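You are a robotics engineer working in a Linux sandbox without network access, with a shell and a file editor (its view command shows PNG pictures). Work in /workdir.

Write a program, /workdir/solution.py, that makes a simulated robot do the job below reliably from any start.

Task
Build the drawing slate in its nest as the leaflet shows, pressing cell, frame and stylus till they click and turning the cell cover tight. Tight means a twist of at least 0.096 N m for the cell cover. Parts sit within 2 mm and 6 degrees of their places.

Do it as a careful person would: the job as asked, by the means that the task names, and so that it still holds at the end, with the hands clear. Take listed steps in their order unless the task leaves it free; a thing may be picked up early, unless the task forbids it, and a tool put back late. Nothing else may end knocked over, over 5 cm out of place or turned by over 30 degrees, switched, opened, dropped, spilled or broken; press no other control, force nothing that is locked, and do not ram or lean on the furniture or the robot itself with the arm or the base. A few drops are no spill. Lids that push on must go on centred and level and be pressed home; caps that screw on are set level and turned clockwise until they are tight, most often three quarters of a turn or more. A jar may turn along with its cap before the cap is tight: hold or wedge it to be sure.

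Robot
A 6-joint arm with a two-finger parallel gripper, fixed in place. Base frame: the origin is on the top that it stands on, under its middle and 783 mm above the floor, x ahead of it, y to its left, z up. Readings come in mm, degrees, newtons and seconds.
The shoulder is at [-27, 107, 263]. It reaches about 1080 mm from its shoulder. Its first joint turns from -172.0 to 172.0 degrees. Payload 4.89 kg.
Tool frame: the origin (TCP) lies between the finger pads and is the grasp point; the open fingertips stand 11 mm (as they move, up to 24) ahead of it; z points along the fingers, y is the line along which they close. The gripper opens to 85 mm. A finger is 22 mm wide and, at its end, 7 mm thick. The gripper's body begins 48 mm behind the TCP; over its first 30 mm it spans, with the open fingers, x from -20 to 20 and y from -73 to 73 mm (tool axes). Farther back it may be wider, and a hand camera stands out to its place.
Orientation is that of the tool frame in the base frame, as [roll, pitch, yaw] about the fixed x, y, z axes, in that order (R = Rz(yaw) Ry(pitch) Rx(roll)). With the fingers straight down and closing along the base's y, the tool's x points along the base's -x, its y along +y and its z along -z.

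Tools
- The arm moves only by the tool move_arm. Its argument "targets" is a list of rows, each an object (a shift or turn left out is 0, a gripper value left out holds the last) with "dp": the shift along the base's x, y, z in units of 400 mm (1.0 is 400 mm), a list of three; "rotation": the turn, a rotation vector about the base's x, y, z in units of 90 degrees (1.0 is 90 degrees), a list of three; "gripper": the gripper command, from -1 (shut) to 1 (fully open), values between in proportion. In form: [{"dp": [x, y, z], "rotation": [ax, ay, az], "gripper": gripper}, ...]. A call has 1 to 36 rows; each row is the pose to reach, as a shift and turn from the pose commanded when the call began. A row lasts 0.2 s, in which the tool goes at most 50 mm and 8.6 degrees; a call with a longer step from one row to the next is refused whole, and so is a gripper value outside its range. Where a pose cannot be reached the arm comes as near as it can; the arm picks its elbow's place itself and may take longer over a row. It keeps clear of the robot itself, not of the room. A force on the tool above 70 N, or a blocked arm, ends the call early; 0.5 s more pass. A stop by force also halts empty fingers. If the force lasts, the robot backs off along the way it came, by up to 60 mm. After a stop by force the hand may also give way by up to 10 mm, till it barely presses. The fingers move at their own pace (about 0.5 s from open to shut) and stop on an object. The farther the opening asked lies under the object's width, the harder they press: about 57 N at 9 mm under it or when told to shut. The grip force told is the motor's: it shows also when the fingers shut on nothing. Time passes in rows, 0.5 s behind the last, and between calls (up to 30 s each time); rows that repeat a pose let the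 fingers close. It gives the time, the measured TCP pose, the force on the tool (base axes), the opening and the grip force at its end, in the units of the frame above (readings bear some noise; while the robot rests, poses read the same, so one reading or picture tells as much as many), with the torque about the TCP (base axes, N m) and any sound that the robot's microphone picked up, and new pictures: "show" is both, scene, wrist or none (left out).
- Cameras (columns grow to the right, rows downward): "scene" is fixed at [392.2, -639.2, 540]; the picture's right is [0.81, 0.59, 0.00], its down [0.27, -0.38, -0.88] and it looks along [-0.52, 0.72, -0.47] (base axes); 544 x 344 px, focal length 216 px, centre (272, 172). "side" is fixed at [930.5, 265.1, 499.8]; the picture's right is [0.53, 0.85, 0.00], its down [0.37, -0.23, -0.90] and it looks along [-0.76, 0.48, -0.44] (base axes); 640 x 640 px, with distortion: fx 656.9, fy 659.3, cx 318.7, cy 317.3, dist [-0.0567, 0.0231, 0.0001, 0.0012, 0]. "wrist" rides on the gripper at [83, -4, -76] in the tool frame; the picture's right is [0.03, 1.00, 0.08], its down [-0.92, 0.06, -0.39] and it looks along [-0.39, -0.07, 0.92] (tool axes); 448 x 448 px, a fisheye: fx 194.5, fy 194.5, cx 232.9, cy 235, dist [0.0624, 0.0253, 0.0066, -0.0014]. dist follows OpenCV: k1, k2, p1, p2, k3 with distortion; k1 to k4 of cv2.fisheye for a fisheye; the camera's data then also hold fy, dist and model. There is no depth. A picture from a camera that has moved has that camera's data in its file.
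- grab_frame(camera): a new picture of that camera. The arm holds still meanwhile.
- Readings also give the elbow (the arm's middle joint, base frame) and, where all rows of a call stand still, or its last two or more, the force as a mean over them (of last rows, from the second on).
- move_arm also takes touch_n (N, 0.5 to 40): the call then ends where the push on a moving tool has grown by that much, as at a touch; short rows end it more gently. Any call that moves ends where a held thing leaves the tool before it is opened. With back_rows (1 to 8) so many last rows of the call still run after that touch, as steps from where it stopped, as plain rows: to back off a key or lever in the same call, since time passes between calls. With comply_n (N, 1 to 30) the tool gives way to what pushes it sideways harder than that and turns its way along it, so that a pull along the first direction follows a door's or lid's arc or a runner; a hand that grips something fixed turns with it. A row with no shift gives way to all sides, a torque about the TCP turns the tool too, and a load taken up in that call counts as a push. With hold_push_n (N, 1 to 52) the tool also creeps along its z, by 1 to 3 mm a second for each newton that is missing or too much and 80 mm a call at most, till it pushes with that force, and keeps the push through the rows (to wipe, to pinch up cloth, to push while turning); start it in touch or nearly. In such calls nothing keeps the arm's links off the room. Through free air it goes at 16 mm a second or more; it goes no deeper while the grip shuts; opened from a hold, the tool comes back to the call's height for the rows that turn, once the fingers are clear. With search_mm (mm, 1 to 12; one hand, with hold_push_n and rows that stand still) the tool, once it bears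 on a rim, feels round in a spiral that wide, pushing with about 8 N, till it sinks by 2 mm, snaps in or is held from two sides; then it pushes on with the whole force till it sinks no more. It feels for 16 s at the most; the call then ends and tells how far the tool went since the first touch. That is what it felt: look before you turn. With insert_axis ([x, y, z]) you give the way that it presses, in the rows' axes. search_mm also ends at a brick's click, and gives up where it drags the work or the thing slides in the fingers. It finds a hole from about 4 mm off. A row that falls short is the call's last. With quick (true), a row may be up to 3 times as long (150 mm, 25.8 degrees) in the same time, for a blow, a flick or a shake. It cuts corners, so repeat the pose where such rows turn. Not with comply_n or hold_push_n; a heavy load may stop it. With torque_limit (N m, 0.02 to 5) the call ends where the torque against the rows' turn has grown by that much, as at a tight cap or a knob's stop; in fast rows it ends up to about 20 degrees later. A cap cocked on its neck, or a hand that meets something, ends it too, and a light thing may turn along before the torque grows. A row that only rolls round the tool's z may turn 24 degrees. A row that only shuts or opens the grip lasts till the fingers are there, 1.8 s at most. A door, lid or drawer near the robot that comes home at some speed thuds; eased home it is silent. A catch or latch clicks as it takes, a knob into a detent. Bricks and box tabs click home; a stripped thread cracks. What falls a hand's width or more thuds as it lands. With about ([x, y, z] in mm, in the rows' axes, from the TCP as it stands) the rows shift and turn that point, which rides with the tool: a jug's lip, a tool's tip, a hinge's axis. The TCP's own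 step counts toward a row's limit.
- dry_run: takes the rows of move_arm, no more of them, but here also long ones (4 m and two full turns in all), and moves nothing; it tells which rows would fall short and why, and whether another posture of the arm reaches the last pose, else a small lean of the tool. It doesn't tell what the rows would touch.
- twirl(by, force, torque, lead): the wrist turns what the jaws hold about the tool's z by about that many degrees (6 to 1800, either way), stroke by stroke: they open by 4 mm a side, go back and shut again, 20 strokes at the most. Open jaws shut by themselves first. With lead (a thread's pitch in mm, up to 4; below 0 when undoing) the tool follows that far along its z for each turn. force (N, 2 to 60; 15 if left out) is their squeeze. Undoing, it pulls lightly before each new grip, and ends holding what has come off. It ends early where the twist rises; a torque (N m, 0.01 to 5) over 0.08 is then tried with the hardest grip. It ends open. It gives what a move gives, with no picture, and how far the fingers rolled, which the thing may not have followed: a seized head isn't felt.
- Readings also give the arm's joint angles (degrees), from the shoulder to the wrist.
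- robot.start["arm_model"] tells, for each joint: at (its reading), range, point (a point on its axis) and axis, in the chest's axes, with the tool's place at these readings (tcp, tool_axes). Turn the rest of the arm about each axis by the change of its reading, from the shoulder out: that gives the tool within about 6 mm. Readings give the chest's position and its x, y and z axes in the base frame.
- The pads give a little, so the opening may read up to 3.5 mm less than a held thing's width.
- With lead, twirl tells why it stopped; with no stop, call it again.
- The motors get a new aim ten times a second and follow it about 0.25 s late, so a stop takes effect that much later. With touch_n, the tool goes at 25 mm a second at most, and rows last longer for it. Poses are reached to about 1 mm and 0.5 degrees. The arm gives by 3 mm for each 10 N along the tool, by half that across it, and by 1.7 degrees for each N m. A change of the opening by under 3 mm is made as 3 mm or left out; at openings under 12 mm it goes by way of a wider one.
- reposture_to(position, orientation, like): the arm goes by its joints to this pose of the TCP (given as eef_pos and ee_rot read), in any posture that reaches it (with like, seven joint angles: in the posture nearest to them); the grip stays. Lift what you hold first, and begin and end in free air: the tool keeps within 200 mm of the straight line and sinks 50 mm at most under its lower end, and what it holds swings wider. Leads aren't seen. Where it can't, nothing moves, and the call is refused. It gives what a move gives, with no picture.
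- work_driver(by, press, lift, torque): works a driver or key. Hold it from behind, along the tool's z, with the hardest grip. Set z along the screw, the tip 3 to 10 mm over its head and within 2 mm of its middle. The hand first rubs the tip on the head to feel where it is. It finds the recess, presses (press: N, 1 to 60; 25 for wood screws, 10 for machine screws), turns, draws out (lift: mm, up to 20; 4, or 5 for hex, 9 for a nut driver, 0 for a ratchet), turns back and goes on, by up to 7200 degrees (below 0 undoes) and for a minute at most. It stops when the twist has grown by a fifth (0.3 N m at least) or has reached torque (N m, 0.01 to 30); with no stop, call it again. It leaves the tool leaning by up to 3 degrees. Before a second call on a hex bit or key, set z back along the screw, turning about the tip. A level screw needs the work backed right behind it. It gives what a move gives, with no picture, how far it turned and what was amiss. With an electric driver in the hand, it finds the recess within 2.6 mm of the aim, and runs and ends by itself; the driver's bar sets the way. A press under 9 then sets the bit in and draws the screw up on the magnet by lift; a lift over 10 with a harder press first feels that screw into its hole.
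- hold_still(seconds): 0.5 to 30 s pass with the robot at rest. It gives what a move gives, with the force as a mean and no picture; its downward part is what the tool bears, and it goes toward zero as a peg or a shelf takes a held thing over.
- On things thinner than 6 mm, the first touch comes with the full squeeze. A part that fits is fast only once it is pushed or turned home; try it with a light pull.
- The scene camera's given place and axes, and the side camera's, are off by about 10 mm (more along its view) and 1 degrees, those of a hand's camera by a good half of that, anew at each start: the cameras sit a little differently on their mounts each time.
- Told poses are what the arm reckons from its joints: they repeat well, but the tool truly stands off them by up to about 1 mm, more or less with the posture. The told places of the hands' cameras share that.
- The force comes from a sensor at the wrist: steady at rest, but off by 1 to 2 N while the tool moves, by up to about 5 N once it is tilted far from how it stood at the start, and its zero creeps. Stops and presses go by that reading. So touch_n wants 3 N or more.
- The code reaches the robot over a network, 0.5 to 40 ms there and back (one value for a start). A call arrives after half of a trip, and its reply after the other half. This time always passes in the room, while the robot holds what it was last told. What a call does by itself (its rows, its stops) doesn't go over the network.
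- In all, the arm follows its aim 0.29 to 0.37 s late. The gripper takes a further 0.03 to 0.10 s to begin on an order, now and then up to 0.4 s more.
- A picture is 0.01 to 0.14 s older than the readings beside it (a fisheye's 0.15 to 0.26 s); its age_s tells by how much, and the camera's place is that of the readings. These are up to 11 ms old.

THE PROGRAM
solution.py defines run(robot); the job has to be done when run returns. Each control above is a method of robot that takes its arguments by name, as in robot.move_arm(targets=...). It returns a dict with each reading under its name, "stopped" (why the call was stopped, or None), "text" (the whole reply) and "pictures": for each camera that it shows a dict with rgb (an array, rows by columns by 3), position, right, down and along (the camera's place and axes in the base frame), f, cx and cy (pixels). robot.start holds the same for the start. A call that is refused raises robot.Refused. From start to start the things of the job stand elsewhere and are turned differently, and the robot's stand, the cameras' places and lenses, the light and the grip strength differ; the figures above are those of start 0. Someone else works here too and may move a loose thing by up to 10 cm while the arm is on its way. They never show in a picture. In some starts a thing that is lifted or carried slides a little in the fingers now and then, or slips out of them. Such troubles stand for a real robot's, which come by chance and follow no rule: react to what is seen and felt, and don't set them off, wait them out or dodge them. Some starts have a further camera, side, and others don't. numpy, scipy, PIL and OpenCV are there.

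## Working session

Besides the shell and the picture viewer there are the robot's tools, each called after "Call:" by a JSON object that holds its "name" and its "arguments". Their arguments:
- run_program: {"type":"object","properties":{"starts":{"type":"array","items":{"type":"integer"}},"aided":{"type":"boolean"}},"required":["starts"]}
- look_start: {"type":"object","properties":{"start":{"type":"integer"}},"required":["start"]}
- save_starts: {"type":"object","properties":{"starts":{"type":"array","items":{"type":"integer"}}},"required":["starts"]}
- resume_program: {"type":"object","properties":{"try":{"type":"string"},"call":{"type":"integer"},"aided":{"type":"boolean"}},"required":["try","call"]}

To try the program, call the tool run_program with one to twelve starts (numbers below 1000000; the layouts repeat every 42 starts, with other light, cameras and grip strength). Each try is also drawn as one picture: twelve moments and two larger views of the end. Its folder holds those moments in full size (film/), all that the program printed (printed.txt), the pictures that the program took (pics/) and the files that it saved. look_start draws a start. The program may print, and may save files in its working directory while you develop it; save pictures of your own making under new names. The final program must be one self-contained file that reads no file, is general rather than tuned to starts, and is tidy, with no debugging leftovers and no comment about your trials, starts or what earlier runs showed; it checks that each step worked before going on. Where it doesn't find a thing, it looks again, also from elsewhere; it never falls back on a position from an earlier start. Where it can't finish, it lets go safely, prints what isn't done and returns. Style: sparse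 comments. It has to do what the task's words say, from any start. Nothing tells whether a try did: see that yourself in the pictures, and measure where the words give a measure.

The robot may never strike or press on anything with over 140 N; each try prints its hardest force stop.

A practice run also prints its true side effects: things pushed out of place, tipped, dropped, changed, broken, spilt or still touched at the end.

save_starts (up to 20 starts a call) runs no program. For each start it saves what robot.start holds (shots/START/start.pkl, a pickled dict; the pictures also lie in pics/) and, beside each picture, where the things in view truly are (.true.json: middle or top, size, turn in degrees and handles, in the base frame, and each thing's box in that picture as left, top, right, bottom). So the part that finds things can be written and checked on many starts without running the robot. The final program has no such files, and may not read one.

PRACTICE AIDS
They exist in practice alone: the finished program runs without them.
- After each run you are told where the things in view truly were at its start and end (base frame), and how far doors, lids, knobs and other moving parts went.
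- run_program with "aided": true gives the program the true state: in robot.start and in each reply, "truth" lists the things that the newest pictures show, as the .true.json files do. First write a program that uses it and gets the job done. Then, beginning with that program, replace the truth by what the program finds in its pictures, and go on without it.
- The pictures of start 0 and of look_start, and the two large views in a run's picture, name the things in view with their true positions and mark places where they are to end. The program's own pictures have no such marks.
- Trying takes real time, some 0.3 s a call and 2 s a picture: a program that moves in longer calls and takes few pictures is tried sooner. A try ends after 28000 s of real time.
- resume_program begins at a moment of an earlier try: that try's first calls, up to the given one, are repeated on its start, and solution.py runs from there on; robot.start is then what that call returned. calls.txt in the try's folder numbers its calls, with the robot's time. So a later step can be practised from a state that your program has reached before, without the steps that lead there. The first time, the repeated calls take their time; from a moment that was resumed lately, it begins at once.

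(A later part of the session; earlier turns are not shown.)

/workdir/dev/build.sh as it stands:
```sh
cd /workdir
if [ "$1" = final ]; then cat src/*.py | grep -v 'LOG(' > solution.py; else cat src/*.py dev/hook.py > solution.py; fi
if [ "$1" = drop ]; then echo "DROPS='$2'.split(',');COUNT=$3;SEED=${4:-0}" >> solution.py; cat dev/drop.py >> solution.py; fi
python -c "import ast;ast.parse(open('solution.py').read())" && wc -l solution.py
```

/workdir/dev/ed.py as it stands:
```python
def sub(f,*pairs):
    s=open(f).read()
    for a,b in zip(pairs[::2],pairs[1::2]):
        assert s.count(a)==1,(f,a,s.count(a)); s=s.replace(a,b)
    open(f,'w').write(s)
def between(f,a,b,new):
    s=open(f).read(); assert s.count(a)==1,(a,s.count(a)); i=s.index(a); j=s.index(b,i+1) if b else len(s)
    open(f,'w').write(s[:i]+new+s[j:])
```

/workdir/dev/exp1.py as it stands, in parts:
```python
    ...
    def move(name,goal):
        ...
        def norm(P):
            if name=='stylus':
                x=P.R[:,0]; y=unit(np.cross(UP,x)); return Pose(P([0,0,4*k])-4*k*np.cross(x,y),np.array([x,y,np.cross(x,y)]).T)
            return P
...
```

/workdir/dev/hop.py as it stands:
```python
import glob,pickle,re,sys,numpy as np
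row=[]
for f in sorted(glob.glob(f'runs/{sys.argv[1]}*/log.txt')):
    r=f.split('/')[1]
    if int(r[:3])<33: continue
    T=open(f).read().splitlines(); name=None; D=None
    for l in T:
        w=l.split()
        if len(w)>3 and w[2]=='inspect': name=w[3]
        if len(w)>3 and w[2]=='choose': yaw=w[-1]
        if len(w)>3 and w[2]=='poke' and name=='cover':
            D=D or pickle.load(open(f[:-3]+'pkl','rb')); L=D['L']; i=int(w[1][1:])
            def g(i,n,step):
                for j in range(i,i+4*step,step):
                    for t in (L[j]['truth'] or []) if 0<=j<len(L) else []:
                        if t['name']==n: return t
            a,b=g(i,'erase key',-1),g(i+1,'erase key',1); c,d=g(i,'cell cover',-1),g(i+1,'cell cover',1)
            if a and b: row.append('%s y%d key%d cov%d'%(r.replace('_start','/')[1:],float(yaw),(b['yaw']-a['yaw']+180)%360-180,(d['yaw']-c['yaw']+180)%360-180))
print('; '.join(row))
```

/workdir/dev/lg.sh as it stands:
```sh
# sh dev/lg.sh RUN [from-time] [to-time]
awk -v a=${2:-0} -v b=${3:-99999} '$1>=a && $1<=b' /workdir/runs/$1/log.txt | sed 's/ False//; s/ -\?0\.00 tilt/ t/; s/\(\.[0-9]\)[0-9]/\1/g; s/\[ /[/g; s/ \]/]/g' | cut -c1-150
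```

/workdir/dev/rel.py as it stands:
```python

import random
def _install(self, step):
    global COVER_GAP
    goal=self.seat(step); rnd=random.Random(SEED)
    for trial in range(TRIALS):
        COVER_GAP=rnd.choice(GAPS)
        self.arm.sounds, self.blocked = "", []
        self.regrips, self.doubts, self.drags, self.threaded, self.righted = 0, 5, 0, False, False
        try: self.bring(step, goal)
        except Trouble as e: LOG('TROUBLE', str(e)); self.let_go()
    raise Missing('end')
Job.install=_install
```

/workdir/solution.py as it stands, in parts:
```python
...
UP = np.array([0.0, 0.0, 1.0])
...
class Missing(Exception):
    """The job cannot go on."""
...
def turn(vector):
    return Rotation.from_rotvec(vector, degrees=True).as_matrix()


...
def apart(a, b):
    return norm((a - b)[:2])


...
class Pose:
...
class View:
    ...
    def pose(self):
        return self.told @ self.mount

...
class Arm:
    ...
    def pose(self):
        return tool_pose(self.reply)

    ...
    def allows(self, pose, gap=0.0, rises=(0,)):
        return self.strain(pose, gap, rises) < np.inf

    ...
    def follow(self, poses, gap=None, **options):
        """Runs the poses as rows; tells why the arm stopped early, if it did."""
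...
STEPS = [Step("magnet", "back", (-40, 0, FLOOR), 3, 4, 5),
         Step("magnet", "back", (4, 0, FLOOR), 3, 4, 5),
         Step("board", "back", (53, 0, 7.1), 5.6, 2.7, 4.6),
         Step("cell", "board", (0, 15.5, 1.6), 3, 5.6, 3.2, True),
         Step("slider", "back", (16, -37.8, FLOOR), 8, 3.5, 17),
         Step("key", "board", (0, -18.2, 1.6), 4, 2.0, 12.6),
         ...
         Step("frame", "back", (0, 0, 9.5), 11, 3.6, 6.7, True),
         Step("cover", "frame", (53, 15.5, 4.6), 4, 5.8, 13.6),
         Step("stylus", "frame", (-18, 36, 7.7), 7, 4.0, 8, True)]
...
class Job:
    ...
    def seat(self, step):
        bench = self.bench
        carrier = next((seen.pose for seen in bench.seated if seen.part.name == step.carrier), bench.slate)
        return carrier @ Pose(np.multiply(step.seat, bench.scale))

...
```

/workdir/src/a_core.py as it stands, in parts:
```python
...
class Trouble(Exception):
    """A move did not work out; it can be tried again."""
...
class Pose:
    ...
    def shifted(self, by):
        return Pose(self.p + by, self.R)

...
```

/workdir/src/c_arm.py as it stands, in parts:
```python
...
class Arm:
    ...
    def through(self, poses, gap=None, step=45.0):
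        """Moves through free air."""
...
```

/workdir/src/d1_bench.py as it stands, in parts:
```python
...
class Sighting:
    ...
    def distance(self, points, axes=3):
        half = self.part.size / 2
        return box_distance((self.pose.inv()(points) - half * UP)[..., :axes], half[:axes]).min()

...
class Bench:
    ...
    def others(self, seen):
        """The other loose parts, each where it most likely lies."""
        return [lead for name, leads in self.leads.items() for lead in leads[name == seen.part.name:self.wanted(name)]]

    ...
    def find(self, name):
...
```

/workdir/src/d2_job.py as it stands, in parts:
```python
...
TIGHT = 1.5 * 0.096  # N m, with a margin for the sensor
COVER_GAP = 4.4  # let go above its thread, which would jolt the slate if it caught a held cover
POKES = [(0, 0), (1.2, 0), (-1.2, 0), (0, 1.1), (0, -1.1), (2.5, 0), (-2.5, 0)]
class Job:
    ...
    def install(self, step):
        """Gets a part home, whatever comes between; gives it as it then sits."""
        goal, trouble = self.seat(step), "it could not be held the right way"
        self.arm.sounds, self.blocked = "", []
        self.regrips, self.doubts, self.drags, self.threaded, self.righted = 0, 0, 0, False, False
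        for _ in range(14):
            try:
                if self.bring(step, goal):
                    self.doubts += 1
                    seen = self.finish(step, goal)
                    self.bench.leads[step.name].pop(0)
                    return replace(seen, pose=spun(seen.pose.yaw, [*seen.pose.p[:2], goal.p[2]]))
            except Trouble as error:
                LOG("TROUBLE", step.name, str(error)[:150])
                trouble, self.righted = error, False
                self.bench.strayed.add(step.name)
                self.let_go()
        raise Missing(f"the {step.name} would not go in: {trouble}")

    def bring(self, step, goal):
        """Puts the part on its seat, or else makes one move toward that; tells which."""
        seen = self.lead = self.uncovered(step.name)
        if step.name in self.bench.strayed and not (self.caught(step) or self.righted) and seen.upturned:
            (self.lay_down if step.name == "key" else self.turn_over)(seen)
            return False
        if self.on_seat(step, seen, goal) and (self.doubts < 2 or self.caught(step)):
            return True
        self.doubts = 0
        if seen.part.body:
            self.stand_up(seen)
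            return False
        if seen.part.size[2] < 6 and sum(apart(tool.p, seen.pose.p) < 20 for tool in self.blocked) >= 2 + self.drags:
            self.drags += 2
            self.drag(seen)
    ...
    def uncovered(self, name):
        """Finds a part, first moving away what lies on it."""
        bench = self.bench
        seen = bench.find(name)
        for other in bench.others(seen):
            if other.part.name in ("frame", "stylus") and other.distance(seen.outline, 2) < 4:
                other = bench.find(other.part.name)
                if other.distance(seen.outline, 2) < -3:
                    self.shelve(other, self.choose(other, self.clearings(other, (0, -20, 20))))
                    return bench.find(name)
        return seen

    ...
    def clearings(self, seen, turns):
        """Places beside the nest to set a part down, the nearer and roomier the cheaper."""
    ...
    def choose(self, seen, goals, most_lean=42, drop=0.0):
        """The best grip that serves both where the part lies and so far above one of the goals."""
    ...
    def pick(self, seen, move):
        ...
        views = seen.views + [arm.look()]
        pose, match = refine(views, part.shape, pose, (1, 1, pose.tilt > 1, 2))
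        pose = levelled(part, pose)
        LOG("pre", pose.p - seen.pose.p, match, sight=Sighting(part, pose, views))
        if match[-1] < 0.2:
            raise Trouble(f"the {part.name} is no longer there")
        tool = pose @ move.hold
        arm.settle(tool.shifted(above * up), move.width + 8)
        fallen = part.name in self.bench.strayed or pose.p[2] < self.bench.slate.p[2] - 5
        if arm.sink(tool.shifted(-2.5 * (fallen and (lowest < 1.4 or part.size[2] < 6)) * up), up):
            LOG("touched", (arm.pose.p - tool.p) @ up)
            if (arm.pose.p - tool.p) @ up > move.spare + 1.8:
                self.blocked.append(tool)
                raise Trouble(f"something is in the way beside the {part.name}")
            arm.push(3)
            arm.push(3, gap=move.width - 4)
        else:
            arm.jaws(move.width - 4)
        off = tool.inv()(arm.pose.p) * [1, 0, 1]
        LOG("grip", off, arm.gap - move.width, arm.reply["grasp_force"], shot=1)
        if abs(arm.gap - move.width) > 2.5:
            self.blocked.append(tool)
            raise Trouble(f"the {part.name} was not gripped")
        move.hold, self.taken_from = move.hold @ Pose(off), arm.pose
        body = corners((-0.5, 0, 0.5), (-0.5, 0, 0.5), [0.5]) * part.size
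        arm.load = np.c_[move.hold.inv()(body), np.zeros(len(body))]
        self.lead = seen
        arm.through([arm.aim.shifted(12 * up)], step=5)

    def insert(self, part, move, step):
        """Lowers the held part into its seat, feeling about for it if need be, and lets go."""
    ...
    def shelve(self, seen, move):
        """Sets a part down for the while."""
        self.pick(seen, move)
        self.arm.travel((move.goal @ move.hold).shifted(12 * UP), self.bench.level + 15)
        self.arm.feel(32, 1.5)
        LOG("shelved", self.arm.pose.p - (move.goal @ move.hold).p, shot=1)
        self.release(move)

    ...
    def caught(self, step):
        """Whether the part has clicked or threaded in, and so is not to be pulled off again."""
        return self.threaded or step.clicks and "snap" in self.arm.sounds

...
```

```bash
cd /workdir && sh dev/lg.sh 067_start91 | grep -v -E " pre | touched|choose" | cut -c1-125 | head -120
```

```text
  817 #1 inspect cover [25.4 -193. -7.3] 57.4 0.0 [0.5 0.6] | err [-0.6 -0.1 -1.4] t 0
  839 #3 grip [0.1 0. 0.0] 0.1 18.1 | hand [0.4 -0.2 -6.9] -30 tilt 1
  846 #4 carried 0.1 | hand [0.5 -0.2 -6.8] -30 tilt 1
  851 #5 poke 0 0 [-0.1 0.3 -3.9] slid 0.0
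  867 #7 inspect cover [49.8 14.3 15.9] 84.1 0.0 [0.7 0.4] | err [-0.6 -0.3 0.5] t 0
  867 #7 CHECK cover [0.2 0.0 2.9] 84.0 0.0
  880 #9 grip [-0.4 -0. 1.1] 0.1 16.0 | hand [0.9 0.6 -6.4] -29 tilt 0
  883 #10 carried 0.1 | hand [1.1 0.5 -5.9] -29 tilt 0
  888 #11 poke 0 0 [0. -0.3 -9.8] slid 1.5
  901 #12 poke 1.2 0 [1.0 0.2 -10.0] slid 1.0
  905 #13 poke -1.2 0 [-1.1 0.2 -9.8] slid 0.5
  913 #14 poke 0 1.1 [-0.3 1.3 -10.0] slid 1.0
  918 #15 poke 0 -1.1 [0.0 -1.0 -9.7] slid 1.5
  925 #16 poke 2.5 0 [2.6 -0.3 -9.6] slid 0.5
  938 #17 poke -2.5 0 [-2.2 0.2 -10.1] slid 1.0
  944 #18 poke 0 0 [-0.3 0.3 -9.8] slid 0.5
  965 #21 inspect cover [49.5 14.0 23.0] 80.1 0.0 [0.6 0.4 0.4] | err [-0.1 -0.4 0.6] t 0
  965 #21 CHECK cover [-0.1 -0.3 9.9] 80.0 0.0
  994 #23 grip [0.4 -0. 0.9] 0.1 18.3 | hand [-0.1 -0.4 -5.8] -34 tilt 0
  997 #24 carried 0.1 | hand [-0.1 0.3 -5.8] -34 tilt 0
 1000 #25 poke 0 0 [-0.2 -0.1 -9.9] slid 0.5
 1003 #26 poke 1.2 0 [1.4 0.0 -9.8] slid 0.5
 1008 #27 poke -1.2 0 [-1.4 0.2 -9.9] slid 0.5
 1022 #28 poke 0 1.1 [0.1 0.6 -9.8] slid 0.0
 1034 #29 poke 0 -1.1 [0.1 -1.3 -9.8] slid 0.0
 1039 #30 poke 2.5 0 [2.1 0.2 -9.9] slid 0.5
 1048 #31 poke -2.5 0 [-2.2 -0.2 -9.9] slid 0.0
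 1052 #32 poke 0 0 [-0.1 0.0 -10.0] slid 0.5
 1073 #35 inspect cover [49.6 14.1 23.0] 73.2 0.0 [0.7 0.3 0.4] | err [0.0 -0.4 0.6] t 0
 1073 #35 CHECK cover [0.0 -0.2 9.9] 73.0 0.0
 1093 #37 grip [-0.2 0. 1.1] -0.3 17.0 | hand [0.6 -0.1 -5.9] -49 tilt 0
 1097 #38 carried -0.3 | hand [0.6 -0.1 -5.9] -50 tilt 0
 1104 #39 poke 0 0 [0.3 0.2 -9.8] slid 0.5
 1109 #40 poke 1.2 0 [1.2 0. -9.7] slid 0.5
 1123 #41 poke -1.2 0 [-1.5 -0.4 -9.9] slid 0.5
 1131 #42 poke 0 1.1 [-0.1 1.4 -9.9] slid 0.5
 1135 #43 poke 0 -1.1 [0.1 -0.9 -10.0] slid 0.5
 1140 #44 poke 2.5 0 [2.8 -0.0 -9.9] slid 0.5
 1146 #45 poke -2.5 0 [-2.6 0.2 -10.0] slid 0.5
 1152 #46 poke 0 0 [-0.0 -0.2 -9.9] slid 0.5
 1170 #49 inspect cover [49.1 13.9 21.9] 55.0 0.0 [0.7 0.3 0.4] | err [-0.4 -0.2 -0.4] t 0
 1170 #49 CHECK cover [-0.5 -0.3 8.9] 54.9 0.0
 1197 #51 grip [-0.4 0. 0.1] 0.1 16.8 | hand [0.7 0.3 -6.0] -59 tilt 1
 1201 #52 carried 0.1 | hand [0.3 -0.4 -6.7] -59 tilt 0
 1209 #53 poke 0 0 [0.2 -0.2 -8.7] slid 0.0
 1217 #54 poke 1.2 0 [1.0 0.0 -8.9] slid 0.0
 1220 #55 poke -1.2 0 [-1. -0.0 -8.8] slid 0.0
 1229 #56 poke 0 1.1 [-0.1 1.7 -8.9] slid 0.0
 1240 #57 poke 0 -1.1 [0.0 -0.9 -8.8] slid 0.0
 1253 #58 poke 2.5 0 [2.4 -0.3 -8.9] slid 0.0
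 1256 #59 poke -2.5 0 [-2.4 -0.0 -8.9] slid 0.0
 1261 #60 poke 0 0 [-0.0 0.5 -8.9] slid 0.0
 1282 #63 inspect cover [49.8 13.7 21.6] 45.2 0.0 [0.7 0.3 0.4] | err [0.0 -0.8 -0.7] t 0
 1282 #63 CHECK cover [0.2 -0.5 8.6] 45.1 0.0
 1300 #65 grip [-0.3 -0. -0.2] -0.3 18.1 | hand [0.3 0.1 -5.8] -74 tilt 1
 1304 #66 carried -0.3 | hand [1.1 0.2 -6.4] -75 tilt 1
 1307 #67 poke 0 0 [0.0 0.2 -8.7] slid 0.0
 1322 #68 poke 1.2 0 [1.2 -0.0 -8.6] slid 0.0
 1337 #69 poke -1.2 0 [-0.7 -0.1 -8.6] slid 0.0
 1352 #70 poke 0 1.1 [-0.6 0.8 -8.6] slid 0.0
 1356 #71 poke 0 -1.1 [0.0 -1.2 -8.7] slid 0.0
 1360 #72 poke 2.5 0 [2.5 0.1 -8.6] slid 0.0
 1363 #73 poke -2.5 0 [-2.6 0.0 -8.6] slid 0.0
 1368 #74 poke 0 0 [0.1 0.3 -8.7] slid 0.0
 1389 #77 inspect cover [49.9 14.1 21.5] 29.9 0.0 [0.6 0.3 0.5] | err [-0.7 -0.5 -0.8] t 0
 1389 #77 CHECK cover [0.2 -0.1 8.4] 29.8 0.0
 1419 #79 grip [-0.8 0. -0.4] 0.5 17.8 | hand [1.3 -0.3 -5.8] -89 tilt 0
 1422 #80 carried 0.5 | hand [0.9 -0.3 -5.8] -89 tilt 0
 1426 #81 poke 0 0 [0.2 0.3 -8.5] slid 0.0
 1433 #82 poke 1.2 0 [1.0 0.0 -8.5] slid 0.0
 1436 #83 poke -1.2 0 [-1.0 -0.1 -8.2] slid 0.0
 1439 #84 poke 0 1.1 [-0.0 1.1 -8.3] slid 0.0
 1448 #85 poke 0 -1.1 [0.3 -1.2 -8.3] slid 0.0
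 1451 #86 poke 2.5 0 [1.9 -0.2 -8.3] slid 0.0
 1457 #87 poke -2.5 0 [-2.1 0.2 -8.8] slid 0.0
 1460 #88 poke -1.2 0 [-1.2 0.5 -8.7] slid 0.0
 1481 #91 inspect cover [50.5 12.6 21.8] -164.0 0.0 [0.6 0.4 0.5] | err [0.0 -0.1 -1.5] t 0
 1481 #91 CHECK cover [0.8 -1.6 8.7] -164.1 0.0
 1507 #93 grip [-0.2 -0. 0.0] 0.1 17.5 | hand [0.3 -0.0 -7.0] -90 tilt 0
 1511 #94 carried 0.1 | hand [0.3 -0.0 -7.0] -90 tilt 0
 1516 #95 poke 0 0 [-0.0 -0.2 -8.9] slid 0.0
 1522 #96 poke 1.2 0 [1.2 0.4 -8.9] slid 0.0
 1527 #97 poke -1.2 0 [-1.2 -0.1 -9.1] slid 0.0
 1530 #98 poke 0 1.1 [0.0 1.1 -9.] slid 0.0
 1533 #99 poke 0 -1.1 [-0.3 -1.2 -8.9] slid 0.0
 1537 #100 poke 2.5 0 [2.5 0.3 -8.8] slid 0.0
 1552 #101 poke -2.5 0 [-2.3 -0.3 -8.7] slid 0.0
 1556 #102 poke 0 0 [0.0 -0.1 -8.9] slid 0.0
 1575 #105 inspect cover [49.9 15.3 21.4] -164.2 12.6 [0.6 0.4 0.6] | err [-0.6 -0.1 -1.1] t 15
 1575 #105 CHECK cover [0.2 1.0 8.3] -164.3 12.6
 1589 #107 grip [0.0 0. -0.7] -0.3 18.9 | hand [-0.6 0.0 -4.9] 179 tilt 11
 1597 #108 carried -0.3 | hand [-0.1 0.1 -4.4] 180 tilt 1
 1602 #109 poke 0 0 [0.0 0.3 -9.7] slid 0.0
 1606 #110 poke 1.2 0 [0.9 0. -9.6] slid 0.0
 1617 #111 poke -1.2 0 [-1. 0.0 -9.6] slid 0.0
 1628 #112 poke 0 1.1 [0. 0.8 -9.7] slid 0.0
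 1632 #113 poke 0 -1.1 [0.1 -0.7 -9.5] slid 0.0
 1642 #114 poke 2.5 0 [2.2 0.0 -9.7] slid 0.0
 1656 #115 poke -2.5 0 [-2.3 -0.3 -9.6] slid 0.0
 1662 #116 poke 0 0 [0.2 -0.0 -9.6] slid 0.0
 1676 #118 inspect cover [49.2 14.5 21.6] 104.4 9.1 [0.8 0.5] | err [0.1 0.1 0.1] t 11
 1676 #118 CHECK cover [-0.3 0.2 8.5] 104.3 9.1
 1696 #120 grip [-0.6 0. 0.0] 0.5 17.7 | hand [-0.2 0.0 -5.9] 90 tilt 9
 1704 #121 carried 0.5 | hand [0.3 0.0 -5.9] 90 tilt 1
 1714 #122 poke 0 0 [0.0 0.4 -9.4] slid 0.0
 1725 #123 poke 1.2 0 [1.3 0.1 -8.7] slid 0.0
 1741 #124 poke -1.2 0 [-1.3 -0.7 -9.4] slid 0.0
 1749 #125 poke 0 1.1 [0.0 1.4 -9.6] slid 0.0
 1760 #126 poke 0 -1.1 [-0.2 -1.1 -9.4] slid 0.0
 1765 #127 poke 2.5 0 [2.4 0.0 -6.8] slid 0.0
 1770 #128 poke -2.5 0 [-2.3 0.3 -9.3] slid 0.0
 1785 #129 poke 2.5 0 [2.5 -1. -6.9] slid 0.0
 1799 #131 inspect cover [50.5 16.3 19.5] -162.9 0.0 [0.7 0.4] | err [-0.0 -0.0 -0.8] t 1
 1799 #131 CHECK cover [0.8 2. 6.4] -163.1 0.0
 1812 #133 grip [-0.1 0. -1.9] 0.5 16.4 | hand [0.5 0.1 -4.3] 89 tilt 3
 1816 #134 carried 0.5 | hand [-0.1 -0.5 -3.5] 88 tilt 4
 1826 #135 poke 0 0 [0.4 0.3 -9.0] slid 1.0
 1839 #136 poke 1.2 0 [0.7 0.1 -8.5] slid 1.0
 1852 #137 poke -1.2 0 [-1.0 -0.0 -10.2] slid 2.0
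 1854 #138 poke 0 1.1 [-0.0 1.3 -10.4] slid 3.5
```

```bash
cd /workdir && cat >> dev/rel.py <<'E'
_LOG=LOG
def LOG(*a,**k):
    _LOG(*a,**k)
    job=_J[0]; arm=job.arm
    if a[0]=='grip' and apart(arm.pose.p,job.seat(STEPS[8]).p)<6:
        q=arm.aim; poses=[Pose(q.p+UP*y/150,turn([0,0,y])@q.R) for y in range(5,46,5)]
        poses=[p for p in poses if arm.allows(p,30)]
        arm.follow(poses+poses[-1:]*2)
        _LOG('undone',len(poses))
    if a[0]=='poke' and a[1]: raise Missing('poked')
E
sh dev/build.sh && python dev/mkresume.py 065_start91 812.5 && echo "SEED=1;TRIALS=50;GAPS=[3.7,4.4,5.0,5.4]" >> solution.py && cat dev/rel.py >> solution.py; sed -i 's/^    b.leads\[n\]\[0\].pose=Pose.*$/    pass/; s/(53, 15.5, 4.6), 4, 5.8, 13.6/(53, 15.5, 4.6), 4, 7.5, 13.6/' solution.py
```

```text
1759 solution.py
448
```

Call:
{"name": "resume_program", "arguments": {"try": "065_start91", "call": 448, "aided": true}}

```text
start 91: the program ran to its end; ended at 1146 s after 190 calls; force stops 0; side effects: none; picture: runs/068_start91/film.png
truly, at the start (base frame, mm): round magnet middle [599.0, -423.0, 7.0], turned -36.0 degrees; round magnet middle [673.0, -486.0, 7.0], turned 155.0 degrees; slate circuit board middle [499.0, -339.0, 7.0], turned -41.0 degrees; erase key middle [524.0, -440.0, -2.0], turned -73.0 degrees; lock slider middle [642.0, -440.0, 6.0], turned 34.0 degrees; screen panel middle [405.0, -272.0, 7.0], turned 127.0 degrees; coin cell middle [745.0, -543.0, 6.0], turned -38.0 degrees; slate frame middle [587.0, -228.0, 6.0], turned 148.0 degrees; cell cover middle [644.0, -532.0, -1.0], turned 25.0 degrees; stylus middle [442.0, -124.0, 1.0], turned 166.0 degrees
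truly, at the end (base frame, mm): erase key middle [760.0, -398.0, 14.0], turned 74.0 degrees; lock slider middle [720.0, -395.0, 10.0], turned -33.0 degrees; screen panel middle [713.0, -348.0, 10.0], turned 147.0 degrees; slate frame middle [727.0, -357.0, 15.0], turned -33.0 degrees; cell cover middle [777.0, -371.0, 21.0], turned -30.0 degrees; stylus middle [442.0, -124.0, 1.0], turned 166.0 degrees; slate back middle [727.0, -357.0, 6.0], turned -33.0 degrees; small parts board middle [690.0, -500.0, -2.0], turned -38.0 degrees; slate parts board middle [459.0, -271.0, 1.0], turned -32.0 degrees; slate leaflet middle [1007.0, -527.0, 135.0], turned -33.0 degrees; battery middle [724.0, -29.0, 2.0], turned 151.0 degrees; toy handle number two middle [730.0, -19.0, -2.0], turned 151.0 degrees; front shell middle [987.0, -147.0, 2.0], turned -40.0 degrees; front shell middle [690.0, 1.0, 2.0], turned -31.0 degrees
Stopped: poked. Not done: cover.
troubles 2
```

```bash
cd /workdir && sh dev/lg.sh 068_start91 | grep -E "poke|CHECK|undone|TROUBLE" | cut -c1-90; python dev/hop.py 068
```

```text
  854 #5 poke 0 0 [0.1 0.2 -3.3] slid 0.0
  871 #7 CHECK cover [7.1 -9.3 1.7] 46.1 0.0
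  900 #11 poke 0 0 [-0.6 0.0 -3.9] slid 0.0
  922 #14 CHECK cover [0.3 0.0 1.3] 67.6 0.0
  941 #16 undone 2
  951 #18 poke 0 0 [0.6 -0.2 -7.3] slid 0.0
  967 #20 CHECK cover [3.8 3.5 2.0] 66.7 0.0
  984 #22 undone 4
  984 #22 TROUBLE the cover was not gripped
 1005 #25 CHECK cover [2.9 3.8 2.0] 90.8 11.3
 1027 #27 undone 3
 1027 #27 TROUBLE the cover was not gripped
 1039 #29 CHECK cover [2.7 4.7 1.3] 93.1 13.9
 1063 #31 undone 2
 1073 #33 poke 0 0 [-2.1 0.0 -5.5] slid 0.0
 1095 #36 CHECK cover [0.6 -0.0 1.4] -177.1 0.0
 1123 #38 undone 3
 1131 #40 poke 0 0 [0.0 0.1 -8.2] slid 0.0
 1135 #41 poke 1.2 0 [1.2 -0.0 -8.0] slid 0.0
68/91 y-59 key0 cov-43; 68/91 y-59 key-5 cov6; 68/91 y-59 key0 cov3; 68/91 y-44 key0 cov2; 68/91 y-59 key0 cov0; 68/91 y-59 key-2 cov2
```

```bash
cd /workdir && cat src/d1_bench.py
```

```text
# ---------------------------------------------------------------- the bench and where things are on it

HAND_YAWS = range(-165, 166, 15)


def box_distance(points, half):
    """Signed distance from a box about the origin."""
    beyond = abs(points) - half
    return norm(np.maximum(beyond, 0), axis=-1) + np.minimum(beyond.max(-1), 0)


@dataclass(eq=False)
class Sighting:
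    part: Part
    pose: Pose
    views: list = None

    def distance(self, points, axes=3):
        half = self.part.size / 2
        return box_distance((self.pose.inv()(points) - half * UP)[..., :axes], half[:axes]).min()

    @property
    def outline(self):
        return self.pose(self.part.shape.edges[::3, 0])

    @property
    def upturned(self):
        """Whether it shows its underside: a key's has no chamfer, and a cell's or a cover's is blank."""
        if self.part.name == "key" and not self.part.body:
            return np.mean([face_width(view, self.part, self.pose) for view in self.views]) > 0.83
        return self.part.name in ("cell", "cover") and max(unevenness(view, self.pose) for view in self.views) < 0.035

    def bareness(self, view):
        """The share of its top's place where the blue back, the green board or a dark hole shows instead."""
        spots = np.vstack([circle(20) * size / 20 for size in (0.2, 0.4, 0.55)])
        red, green, blue = view.sample(view.project(self.pose(np.c_[spots, np.ones(len(spots))] * self.part.size))).T
        return np.mean((np.maximum(green, blue) > 1.15 * red + 3) | (red < 110 * bool(self.part.colour)))


class Bench:
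    """Finds the nest, the leaflet and the loose parts with the hand camera."""

    def __init__(self, arm):
        self.arm = arm
        self.leads, self.seated, self.posts, self.strayed, self.surveys = {}, [], [], set(), 0
        self.slate = self.find_nest()
        arm.room, arm.exits = self.room_unseen, self.exits
        views = self.study_nest()
        self.parts = make_parts(self.scale)
        self.survey(views)

    @property
    def level(self):
        return self.slate.p[2] + 60

    def find_nest(self):
        arm = self.arm
        ahead = arm.bearing(arm.pose.p)
        for bearing in np.clip(ahead + np.array([0, 40, -40, 80, -80]), -165, 165):
            over = arm.shoulder * [1, 1, 0] + turn([0, 0, bearing]) @ [560, arm.offset, 330]
            with suppress(Trouble):
                arm.travel(Pose(over, down(bearing) @ turn([0, -15, 0])), 330)
                slate = spot_nest(arm.look())
                if slate:
                    return slate
        raise Trouble("the nest was not found")

    def room_unseen(self, points):
        """Distance from all the space beyond the nest's far end, where the leaflet stands."""
        x, y, z = self.slate.inv()(points).T
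        return np.max([95 - x, (0.5 * z - 110 - y) * 0.89, z - 285], 0)

    def exits(self, point):
        """Places to back away to from the leaflet."""
        x, y, z = self.slate.inv()(point)
        return list(self.slate([(min(x, -50), y, z), (-100, -140, z), (x - 40, min(y, -190), z)]))

    def study_nest(self):
        arm = self.arm

        def view(x, y, height, yaw):
            R = down(self.slate.yaw + yaw)
            pose = Pose(self.slate([x, y, height]) - R @ arm.eye * [1, 1, 0], R)
            arm.travel(pose.shifted(min(0, arm.clearance(pose, 85)) * self.slate.R[:, 0]), self.level + 10, 85)
            return arm.look()
        views = [view(-40, -10, 120, 0)]
        arm.balance, self.slate = white_balance(views[0]), spot_nest(views[0]) or self.slate
        views += [view(0, 30, 60, -90), view(-60, 0, 60, 0), view(0, -30, 60, 90)]
        self.slate, k, _ = calibrate(views, self.slate)
        arm.travel(Pose(self.slate([-18 * k, 26 * k, 46]), down(self.slate.yaw)), self.level, 0)
        if not arm.feel(42, 1.8):
            raise Trouble("the slate's back was not felt where it was seen")
        arm.push(3)
        rise = arm.tip - FLOOR * k - self.slate.p[2]
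        self.slate, arm.mount.p = self.slate.shifted(rise * UP), arm.mount.p + rise * views[0].told.R[2]
        views += [view(-28, 78, 42, -70), view(-45, 0, 42, 0), view(-28, -78, 42, 70)]
        self.slate, self.scale, match = calibrate(views, self.slate, level_known=True)
        if match < 0.3:
            raise Trouble("the slate's back was not made out")
        return views

    def look_at(self, point, height, above=1.0, yaws=HAND_YAWS):
        """A picture with the camera (1) or the fingers (0) above a point, as nearly as the room allows."""
        arm, options = self.arm, []
        bearing = arm.bearing(point)
        out, side, _ = turn([0, 0, bearing]).T
        for yaw, lean, short in itertools.product(yaws, (0, 10, 20, 30), (0, 25, -40, 60, -100, 120)):
            R = turn(-lean * side) @ down(bearing + yaw)
            over = point - short * out - R @ (above * arm.eye + (1 - above) * 30 * UP)
            pose = Pose([*over[:2], self.slate.p[2] + height], R)
            cost = lean / 3 + abs(short) / 3 + norm(turn_of(R @ arm.aim.R.T)) / 60 + arm.strain(pose, 85)
            options.append((cost, pose))
        for cost, pose in sorted(options, key=lambda option: option[0])[:60:12]:
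            if cost < np.inf:
                with suppress(Trouble):
                    arm.travel(pose, self.level, 85)
                    return arm.look()
        raise Trouble("a place could not be looked at")

    def survey(self, nest_views=()):
        """Looks the bench over and notes where each part may be; each round looks from other places."""
        step = np.array([-45, 35, 0]) * (0, 1, -1)[self.surveys % 3]
        self.surveys += 1
        views = []
        for place in ((-10, 30), (-190, 30), (-350, 20), (-330, -140), (-130, -150), (20, -160), (170, -180)):
            with suppress(Trouble):
                views.append(self.look_at(self.slate([*place, 0] + step), 115))
        if nest_views:
            beyond = [self.slate @ spun(yaw, (118, -85, -8)) for yaw in range(-8, 9, 2)]
            corner, _ = search([*nest_views, *views], LEAFLET, beyond, 30, 2)
            self.to_leaflet = (corner @ Pose(R=turn([-28, 0, 0]))).inv()
            self.arm.room = lambda points: box_distance(self.to_leaflet(points) - [230, 2, 160], [230, 5, 165])
        for name, part in self.parts.items():
            hits = [(score - apart(pose.p, view.pose.p) / 2500, pose) for view in views if self.wanted(name)
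                    for guise in self.looks(name) for score, pose in spot(view, guise, self.slate.p[2], self.free)]
            self.leads[name] = []
            for _, pose in sorted(hits, key=lambda hit: -hit[0]):
                if all(norm(pose.p - lead.pose.p) > 25 for lead in self.leads[name]):
                    self.leads[name].append(Sighting(part, pose))
            del self.leads[name][5:]

    def wanted(self, name):
        return (2 if name == "magnet" else 1) - sum(seen.part.name == name for seen in self.seated)

    def looks(self, name):
        return [self.parts[name]] + (guises(self.parts[name]) if name in self.strayed else [])

    def others(self, seen):
        """The other loose parts, each where it most likely lies."""
        return [lead for name, leads in self.leads.items() for lead in leads[name == seen.part.name:self.wanted(name)]]

    def free(self, part, eye, points):
        """Where a loose part may be seen: not in the leaflet's drawings, on the belt, or in what only looks like it."""
        a, b = self.to_leaflet(eye), self.to_leaflet(points)
        crossing = a + (b - a) * a[1] / (a[1] - b[..., 1:2] + 1e-9)
        free = (a[1] * b[..., 1] > 0) | (crossing[..., 0] < 0) | (crossing[..., 2] < 0)
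        eye, points = self.slate.inv()(eye), self.slate.inv()(points)

        def ground(z):
            return (eye + (points - eye) * (z - eye[2]) / (points[..., 2:] - eye[2]))[..., :2]
        for seen in self.seated:
            if seen.part.name in ("magnet", "cell") and not part.shape.tone.any():
                top = self.slate.inv()(seen.pose(5 * UP))
                free &= norm(ground(top[2]) - top[:2], axis=-1) > seen.part.size[0] / 2 + 4
        for z in (-8, 2):
            beyond = (abs(ground(z)) - self.parts["frame"].size[:2] / 2).max(-1)
            if part.colour in (is_orange, is_glaring, is_yellow):
                free &= (beyond < 0) | (beyond > 23)
            elif part.name == "key":
                free &= beyond < 38
        return free & (points[..., 1] < 150 + part.size[0] / 2) & (points[..., 1] > -290)

    def inspect(self, part, near, seat=None):
        """Looks closely for a part about a point, or just at a seat, and measures it."""
        height = 45 + part.size[0] / 4
        for _ in range(2):
            top = self.look_at(near, height)
            hits = []
            for level in (near[2], *(self.slate.p[2] + np.array([6, -7]))):
                hits += [(score - apart(pose.p, near) / 300, pose)
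                         for score, pose in spot(top, part, level, self.free) if score > part.fair]
            if part.name == "magnet":
                cell = self.parts["cell"]
                crosses = [pose.p for score, pose in spot(top, cell, near[2], self.free) if score > cell.fair + 0.05]
                hits = [hit for hit in hits if all(apart(hit[1].p, p) > 12 for p in crosses)]
            if seat:
                hits = [hit for hit in hits if apart(hit[1].p, seat.p) < 25] or [(0, seat)]
            if not hits:
                return None
            rough = max(hits, key=lambda hit: hit[0])[1]
            near, off = rough.p, apart(rough.p, near)
            if off < 25:
                break
        views = [top, self.look_at(near, height, above=0)]
        posture, pose, match = measure(views, part, rough)
        if match.min() < 0.45 and match.max() > part.sure:
            now = heading(-self.arm.pose.R[:, 0]) - self.arm.bearing(near)
            with suppress(Trouble):
                views.append(self.look_at(near, height, 0, [yaw for yaw in HAND_YAWS if abs(wrap(yaw - now)) > 65]))
                posture, pose, match = measure(views, part, rough)
        LOG("inspect", part.name, self.slate.inv()(pose.p), wrap(pose.yaw - self.slate.yaw), pose.tilt, match, bool(posture.body), sight=Sighting(posture, pose, views))
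        second, best = np.sort(match)[-2:]
        credible = 0.35 * second + 0.65 * best > part.sure and second > 0.15 and pose.p[2] > self.slate.p[2] - 14
        return Sighting(posture, pose, views) if credible else None

    def find(self, name):
        for again in range(4):
            if again:
                self.survey()
            leads = self.leads[name]
            while leads:
                near = leads.pop(0).pose.p
                for seen in filter(None, (self.inspect(guise, near) for guise in self.looks(name))):
                    leads.insert(0, seen)
                    x, y, z = self.slate.inv()(seen.pose.p)
                    if (x < -110 or y < -80) and 3 < z < 8.5 and seen.pose.tilt < 3:
                        self.posts += [seen.pose(self.scale * post @ np.eye(2, 3)) for post in SUPPORTS.get(name, [])]
                    return seen
            if again:
                self.strayed.add(name)
        raise Missing(f"the {name} was not found")

    def trays(self, seen):
        """Points of the pale parts trays that lie round a part."""
        view, level = seen.views[0], self.slate.p[2] - 2.3
        plan = Plan(view, Pose([*seen.pose.p[:2], level]), seen.part.size[0] + 70, 0.35)
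        pale = np.uint8(is_grey(plan.rgb) & (plan.rgb.min(-1) > 115) & plan.clear)
        own = cv2.convexHull(np.int32(plan.cells(view.on_level(view.project(seen.outline), level))))
        cv2.polylines(cv2.fillConvexPoly(pale, own, 0), [own], True, 0, 8)
        return plan.points[cv2.morphologyEx(pale, cv2.MORPH_OPEN, disc(3)) > 0]

    def relief(self, seen):
        """All else on the bench, as a function that tells how deep points reach into it and into a margin round it."""
        k, to_map = self.scale, (self.slate @ Pose([-560, -340, 0])).inv()
        back = self.parts["frame"].size[:2]
        flats = [(outline * k, z * k) for outline, z in RELIEF] + [(oblong(*back + 40), -2), (oblong(*back + 10), 1.7)]
        flats = [self.slate(np.c_[outline, np.full(len(outline), z)]) for outline, z in flats] + self.posts
        for thing in self.others(seen) + self.seated:
            points = thing.part.shape.edges[:, 0]
            levels = np.round(points[:, 2])
            flats += [thing.pose(points[levels == z]) + (0 if thing.views else 6) * UP for z in np.unique(levels)]
        ground = min(-2.3, to_map(seen.outline)[:, 2].min(), to_map(seen.pose.p)[2])
        heights = np.full((1200, 1900), ground, np.float32)

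        def cells(points):
            x, y, _ = np.int32(2 * to_map(points).T + 0.5)
            return np.clip(y, 0, 1199), np.clip(x, 0, 1899)
        if seen.views:
            heights[cells(self.trays(seen))] = -2.3
        for flat in sorted(map(to_map, flats), key=lambda flat: flat[:, 2].max()):
            cv2.fillConvexPoly(heights, cv2.convexHull(np.int32(np.round(2 * flat[:, :2]))), flat[:, 2].max())
        heights = np.dstack([heights, cv2.dilate(heights, disc(3))])

        def depths(points):
            slope = -2 * self.arm.room(points)[:, None] - (6, 2)
            return np.maximum(slope, heights[cells(points)] - to_map(points)[:, 2:]).max(0)
        return depths
```

```bash
cd /workdir && cat > dev/e.py <<'E'
from ed import *
f='src/d2_job.py'
s=open(f).read().replace('self.blocked','self.failed'); open(f,'w').write(s)
sub(f,'''        """Finds a part, first moving away what lies on it."""
        bench = self.bench
        seen = bench.find(name)
        for other in bench.others(seen):
            if other.part.name in ("frame", "stylus") and other.distance(seen.outline, 2) < 4:
                other = bench.find(other.part.name)
                if other.distance(seen.outline, 2) < -3:
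                    self.shelve(other, self.choose(other, self.clearings(other, (0, -20, 20))))
''','''        """Finds a part, first moving away what lies on it, or a frame close beside it once a grip has failed."""
        bench = self.bench
        seen = bench.find(name)
        for other in bench.others(seen):
            room = 12 if self.failed and other.part.name == "frame" else -3
            if other.part.name in ("frame", "stylus") and other.distance(seen.outline, 2) < room + 7:
                other = bench.find(other.part.name)
                if other.distance(seen.outline, 2) < room:
                    self.shelve(other, self.choose(other, self.clearings(other, (0, -20, 20))))
                    self.failed = []
''',
'''        fallen = part.name in self.bench.strayed or''','''        self.failed.append(tool)
        fallen = part.name in self.bench.strayed or''',
'''                self.failed.append(tool)
                raise Trouble(f"something''','''                raise Trouble(f"something''',
'''            self.failed.append(tool)
            raise Trouble(f"the {part.name} was not''','''            raise Trouble(f"the {part.name} was not''',
'''        arm.through([arm.aim.shifted(12 * up)], step=5)
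''','''        arm.through([arm.aim.shifted(12 * up)], step=5)
        self.failed.pop()
''',
'''                failed = [q for q in self.failed if norm(q.p - tool.p) < 7 and abs(q.R[:, 1] @ tool.R[:, 1]) > 0.8]
                move.cost += 25 * len(failed)''','''                alike = [q for q in self.failed if norm(q.p - tool.p) < 7 and abs(q.R[:, 1] @ tool.R[:, 1]) > 0.8]
                move.cost += 25 * len(alike)''',
'(self.doubts < 2 or self.caught(step)):','(self.doubts < 2 or self.caught(step) or step.name == "cover"):',
'(53, 15.5, 4.6), 4, 5.8, 13.6','(53, 15.5, 4.6), 4, 6.5, 13.6','COVER_GAP = 4.4','COVER_GAP = 5.1')
E
python dev/e.py && grep -n "self.failed" src/d2_job.py && sh dev/build.sh
```

```text
111:        self.arm.sounds, self.failed = "", []
139:        if seen.part.size[2] < 6 and sum(apart(tool.p, seen.pose.p) < 20 for tool in self.failed) >= 2 + self.drags:
167:            room = 12 if self.failed and other.part.name == "frame" else -3
172:                    self.failed = []
219:                alike = [q for q in self.failed if norm(q.p - tool.p) < 7 and abs(q.R[:, 1] @ tool.R[:, 1]) > 0.8]
248:        self.failed.append(tool)
267:        self.failed.pop()
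1761 solution.py
```

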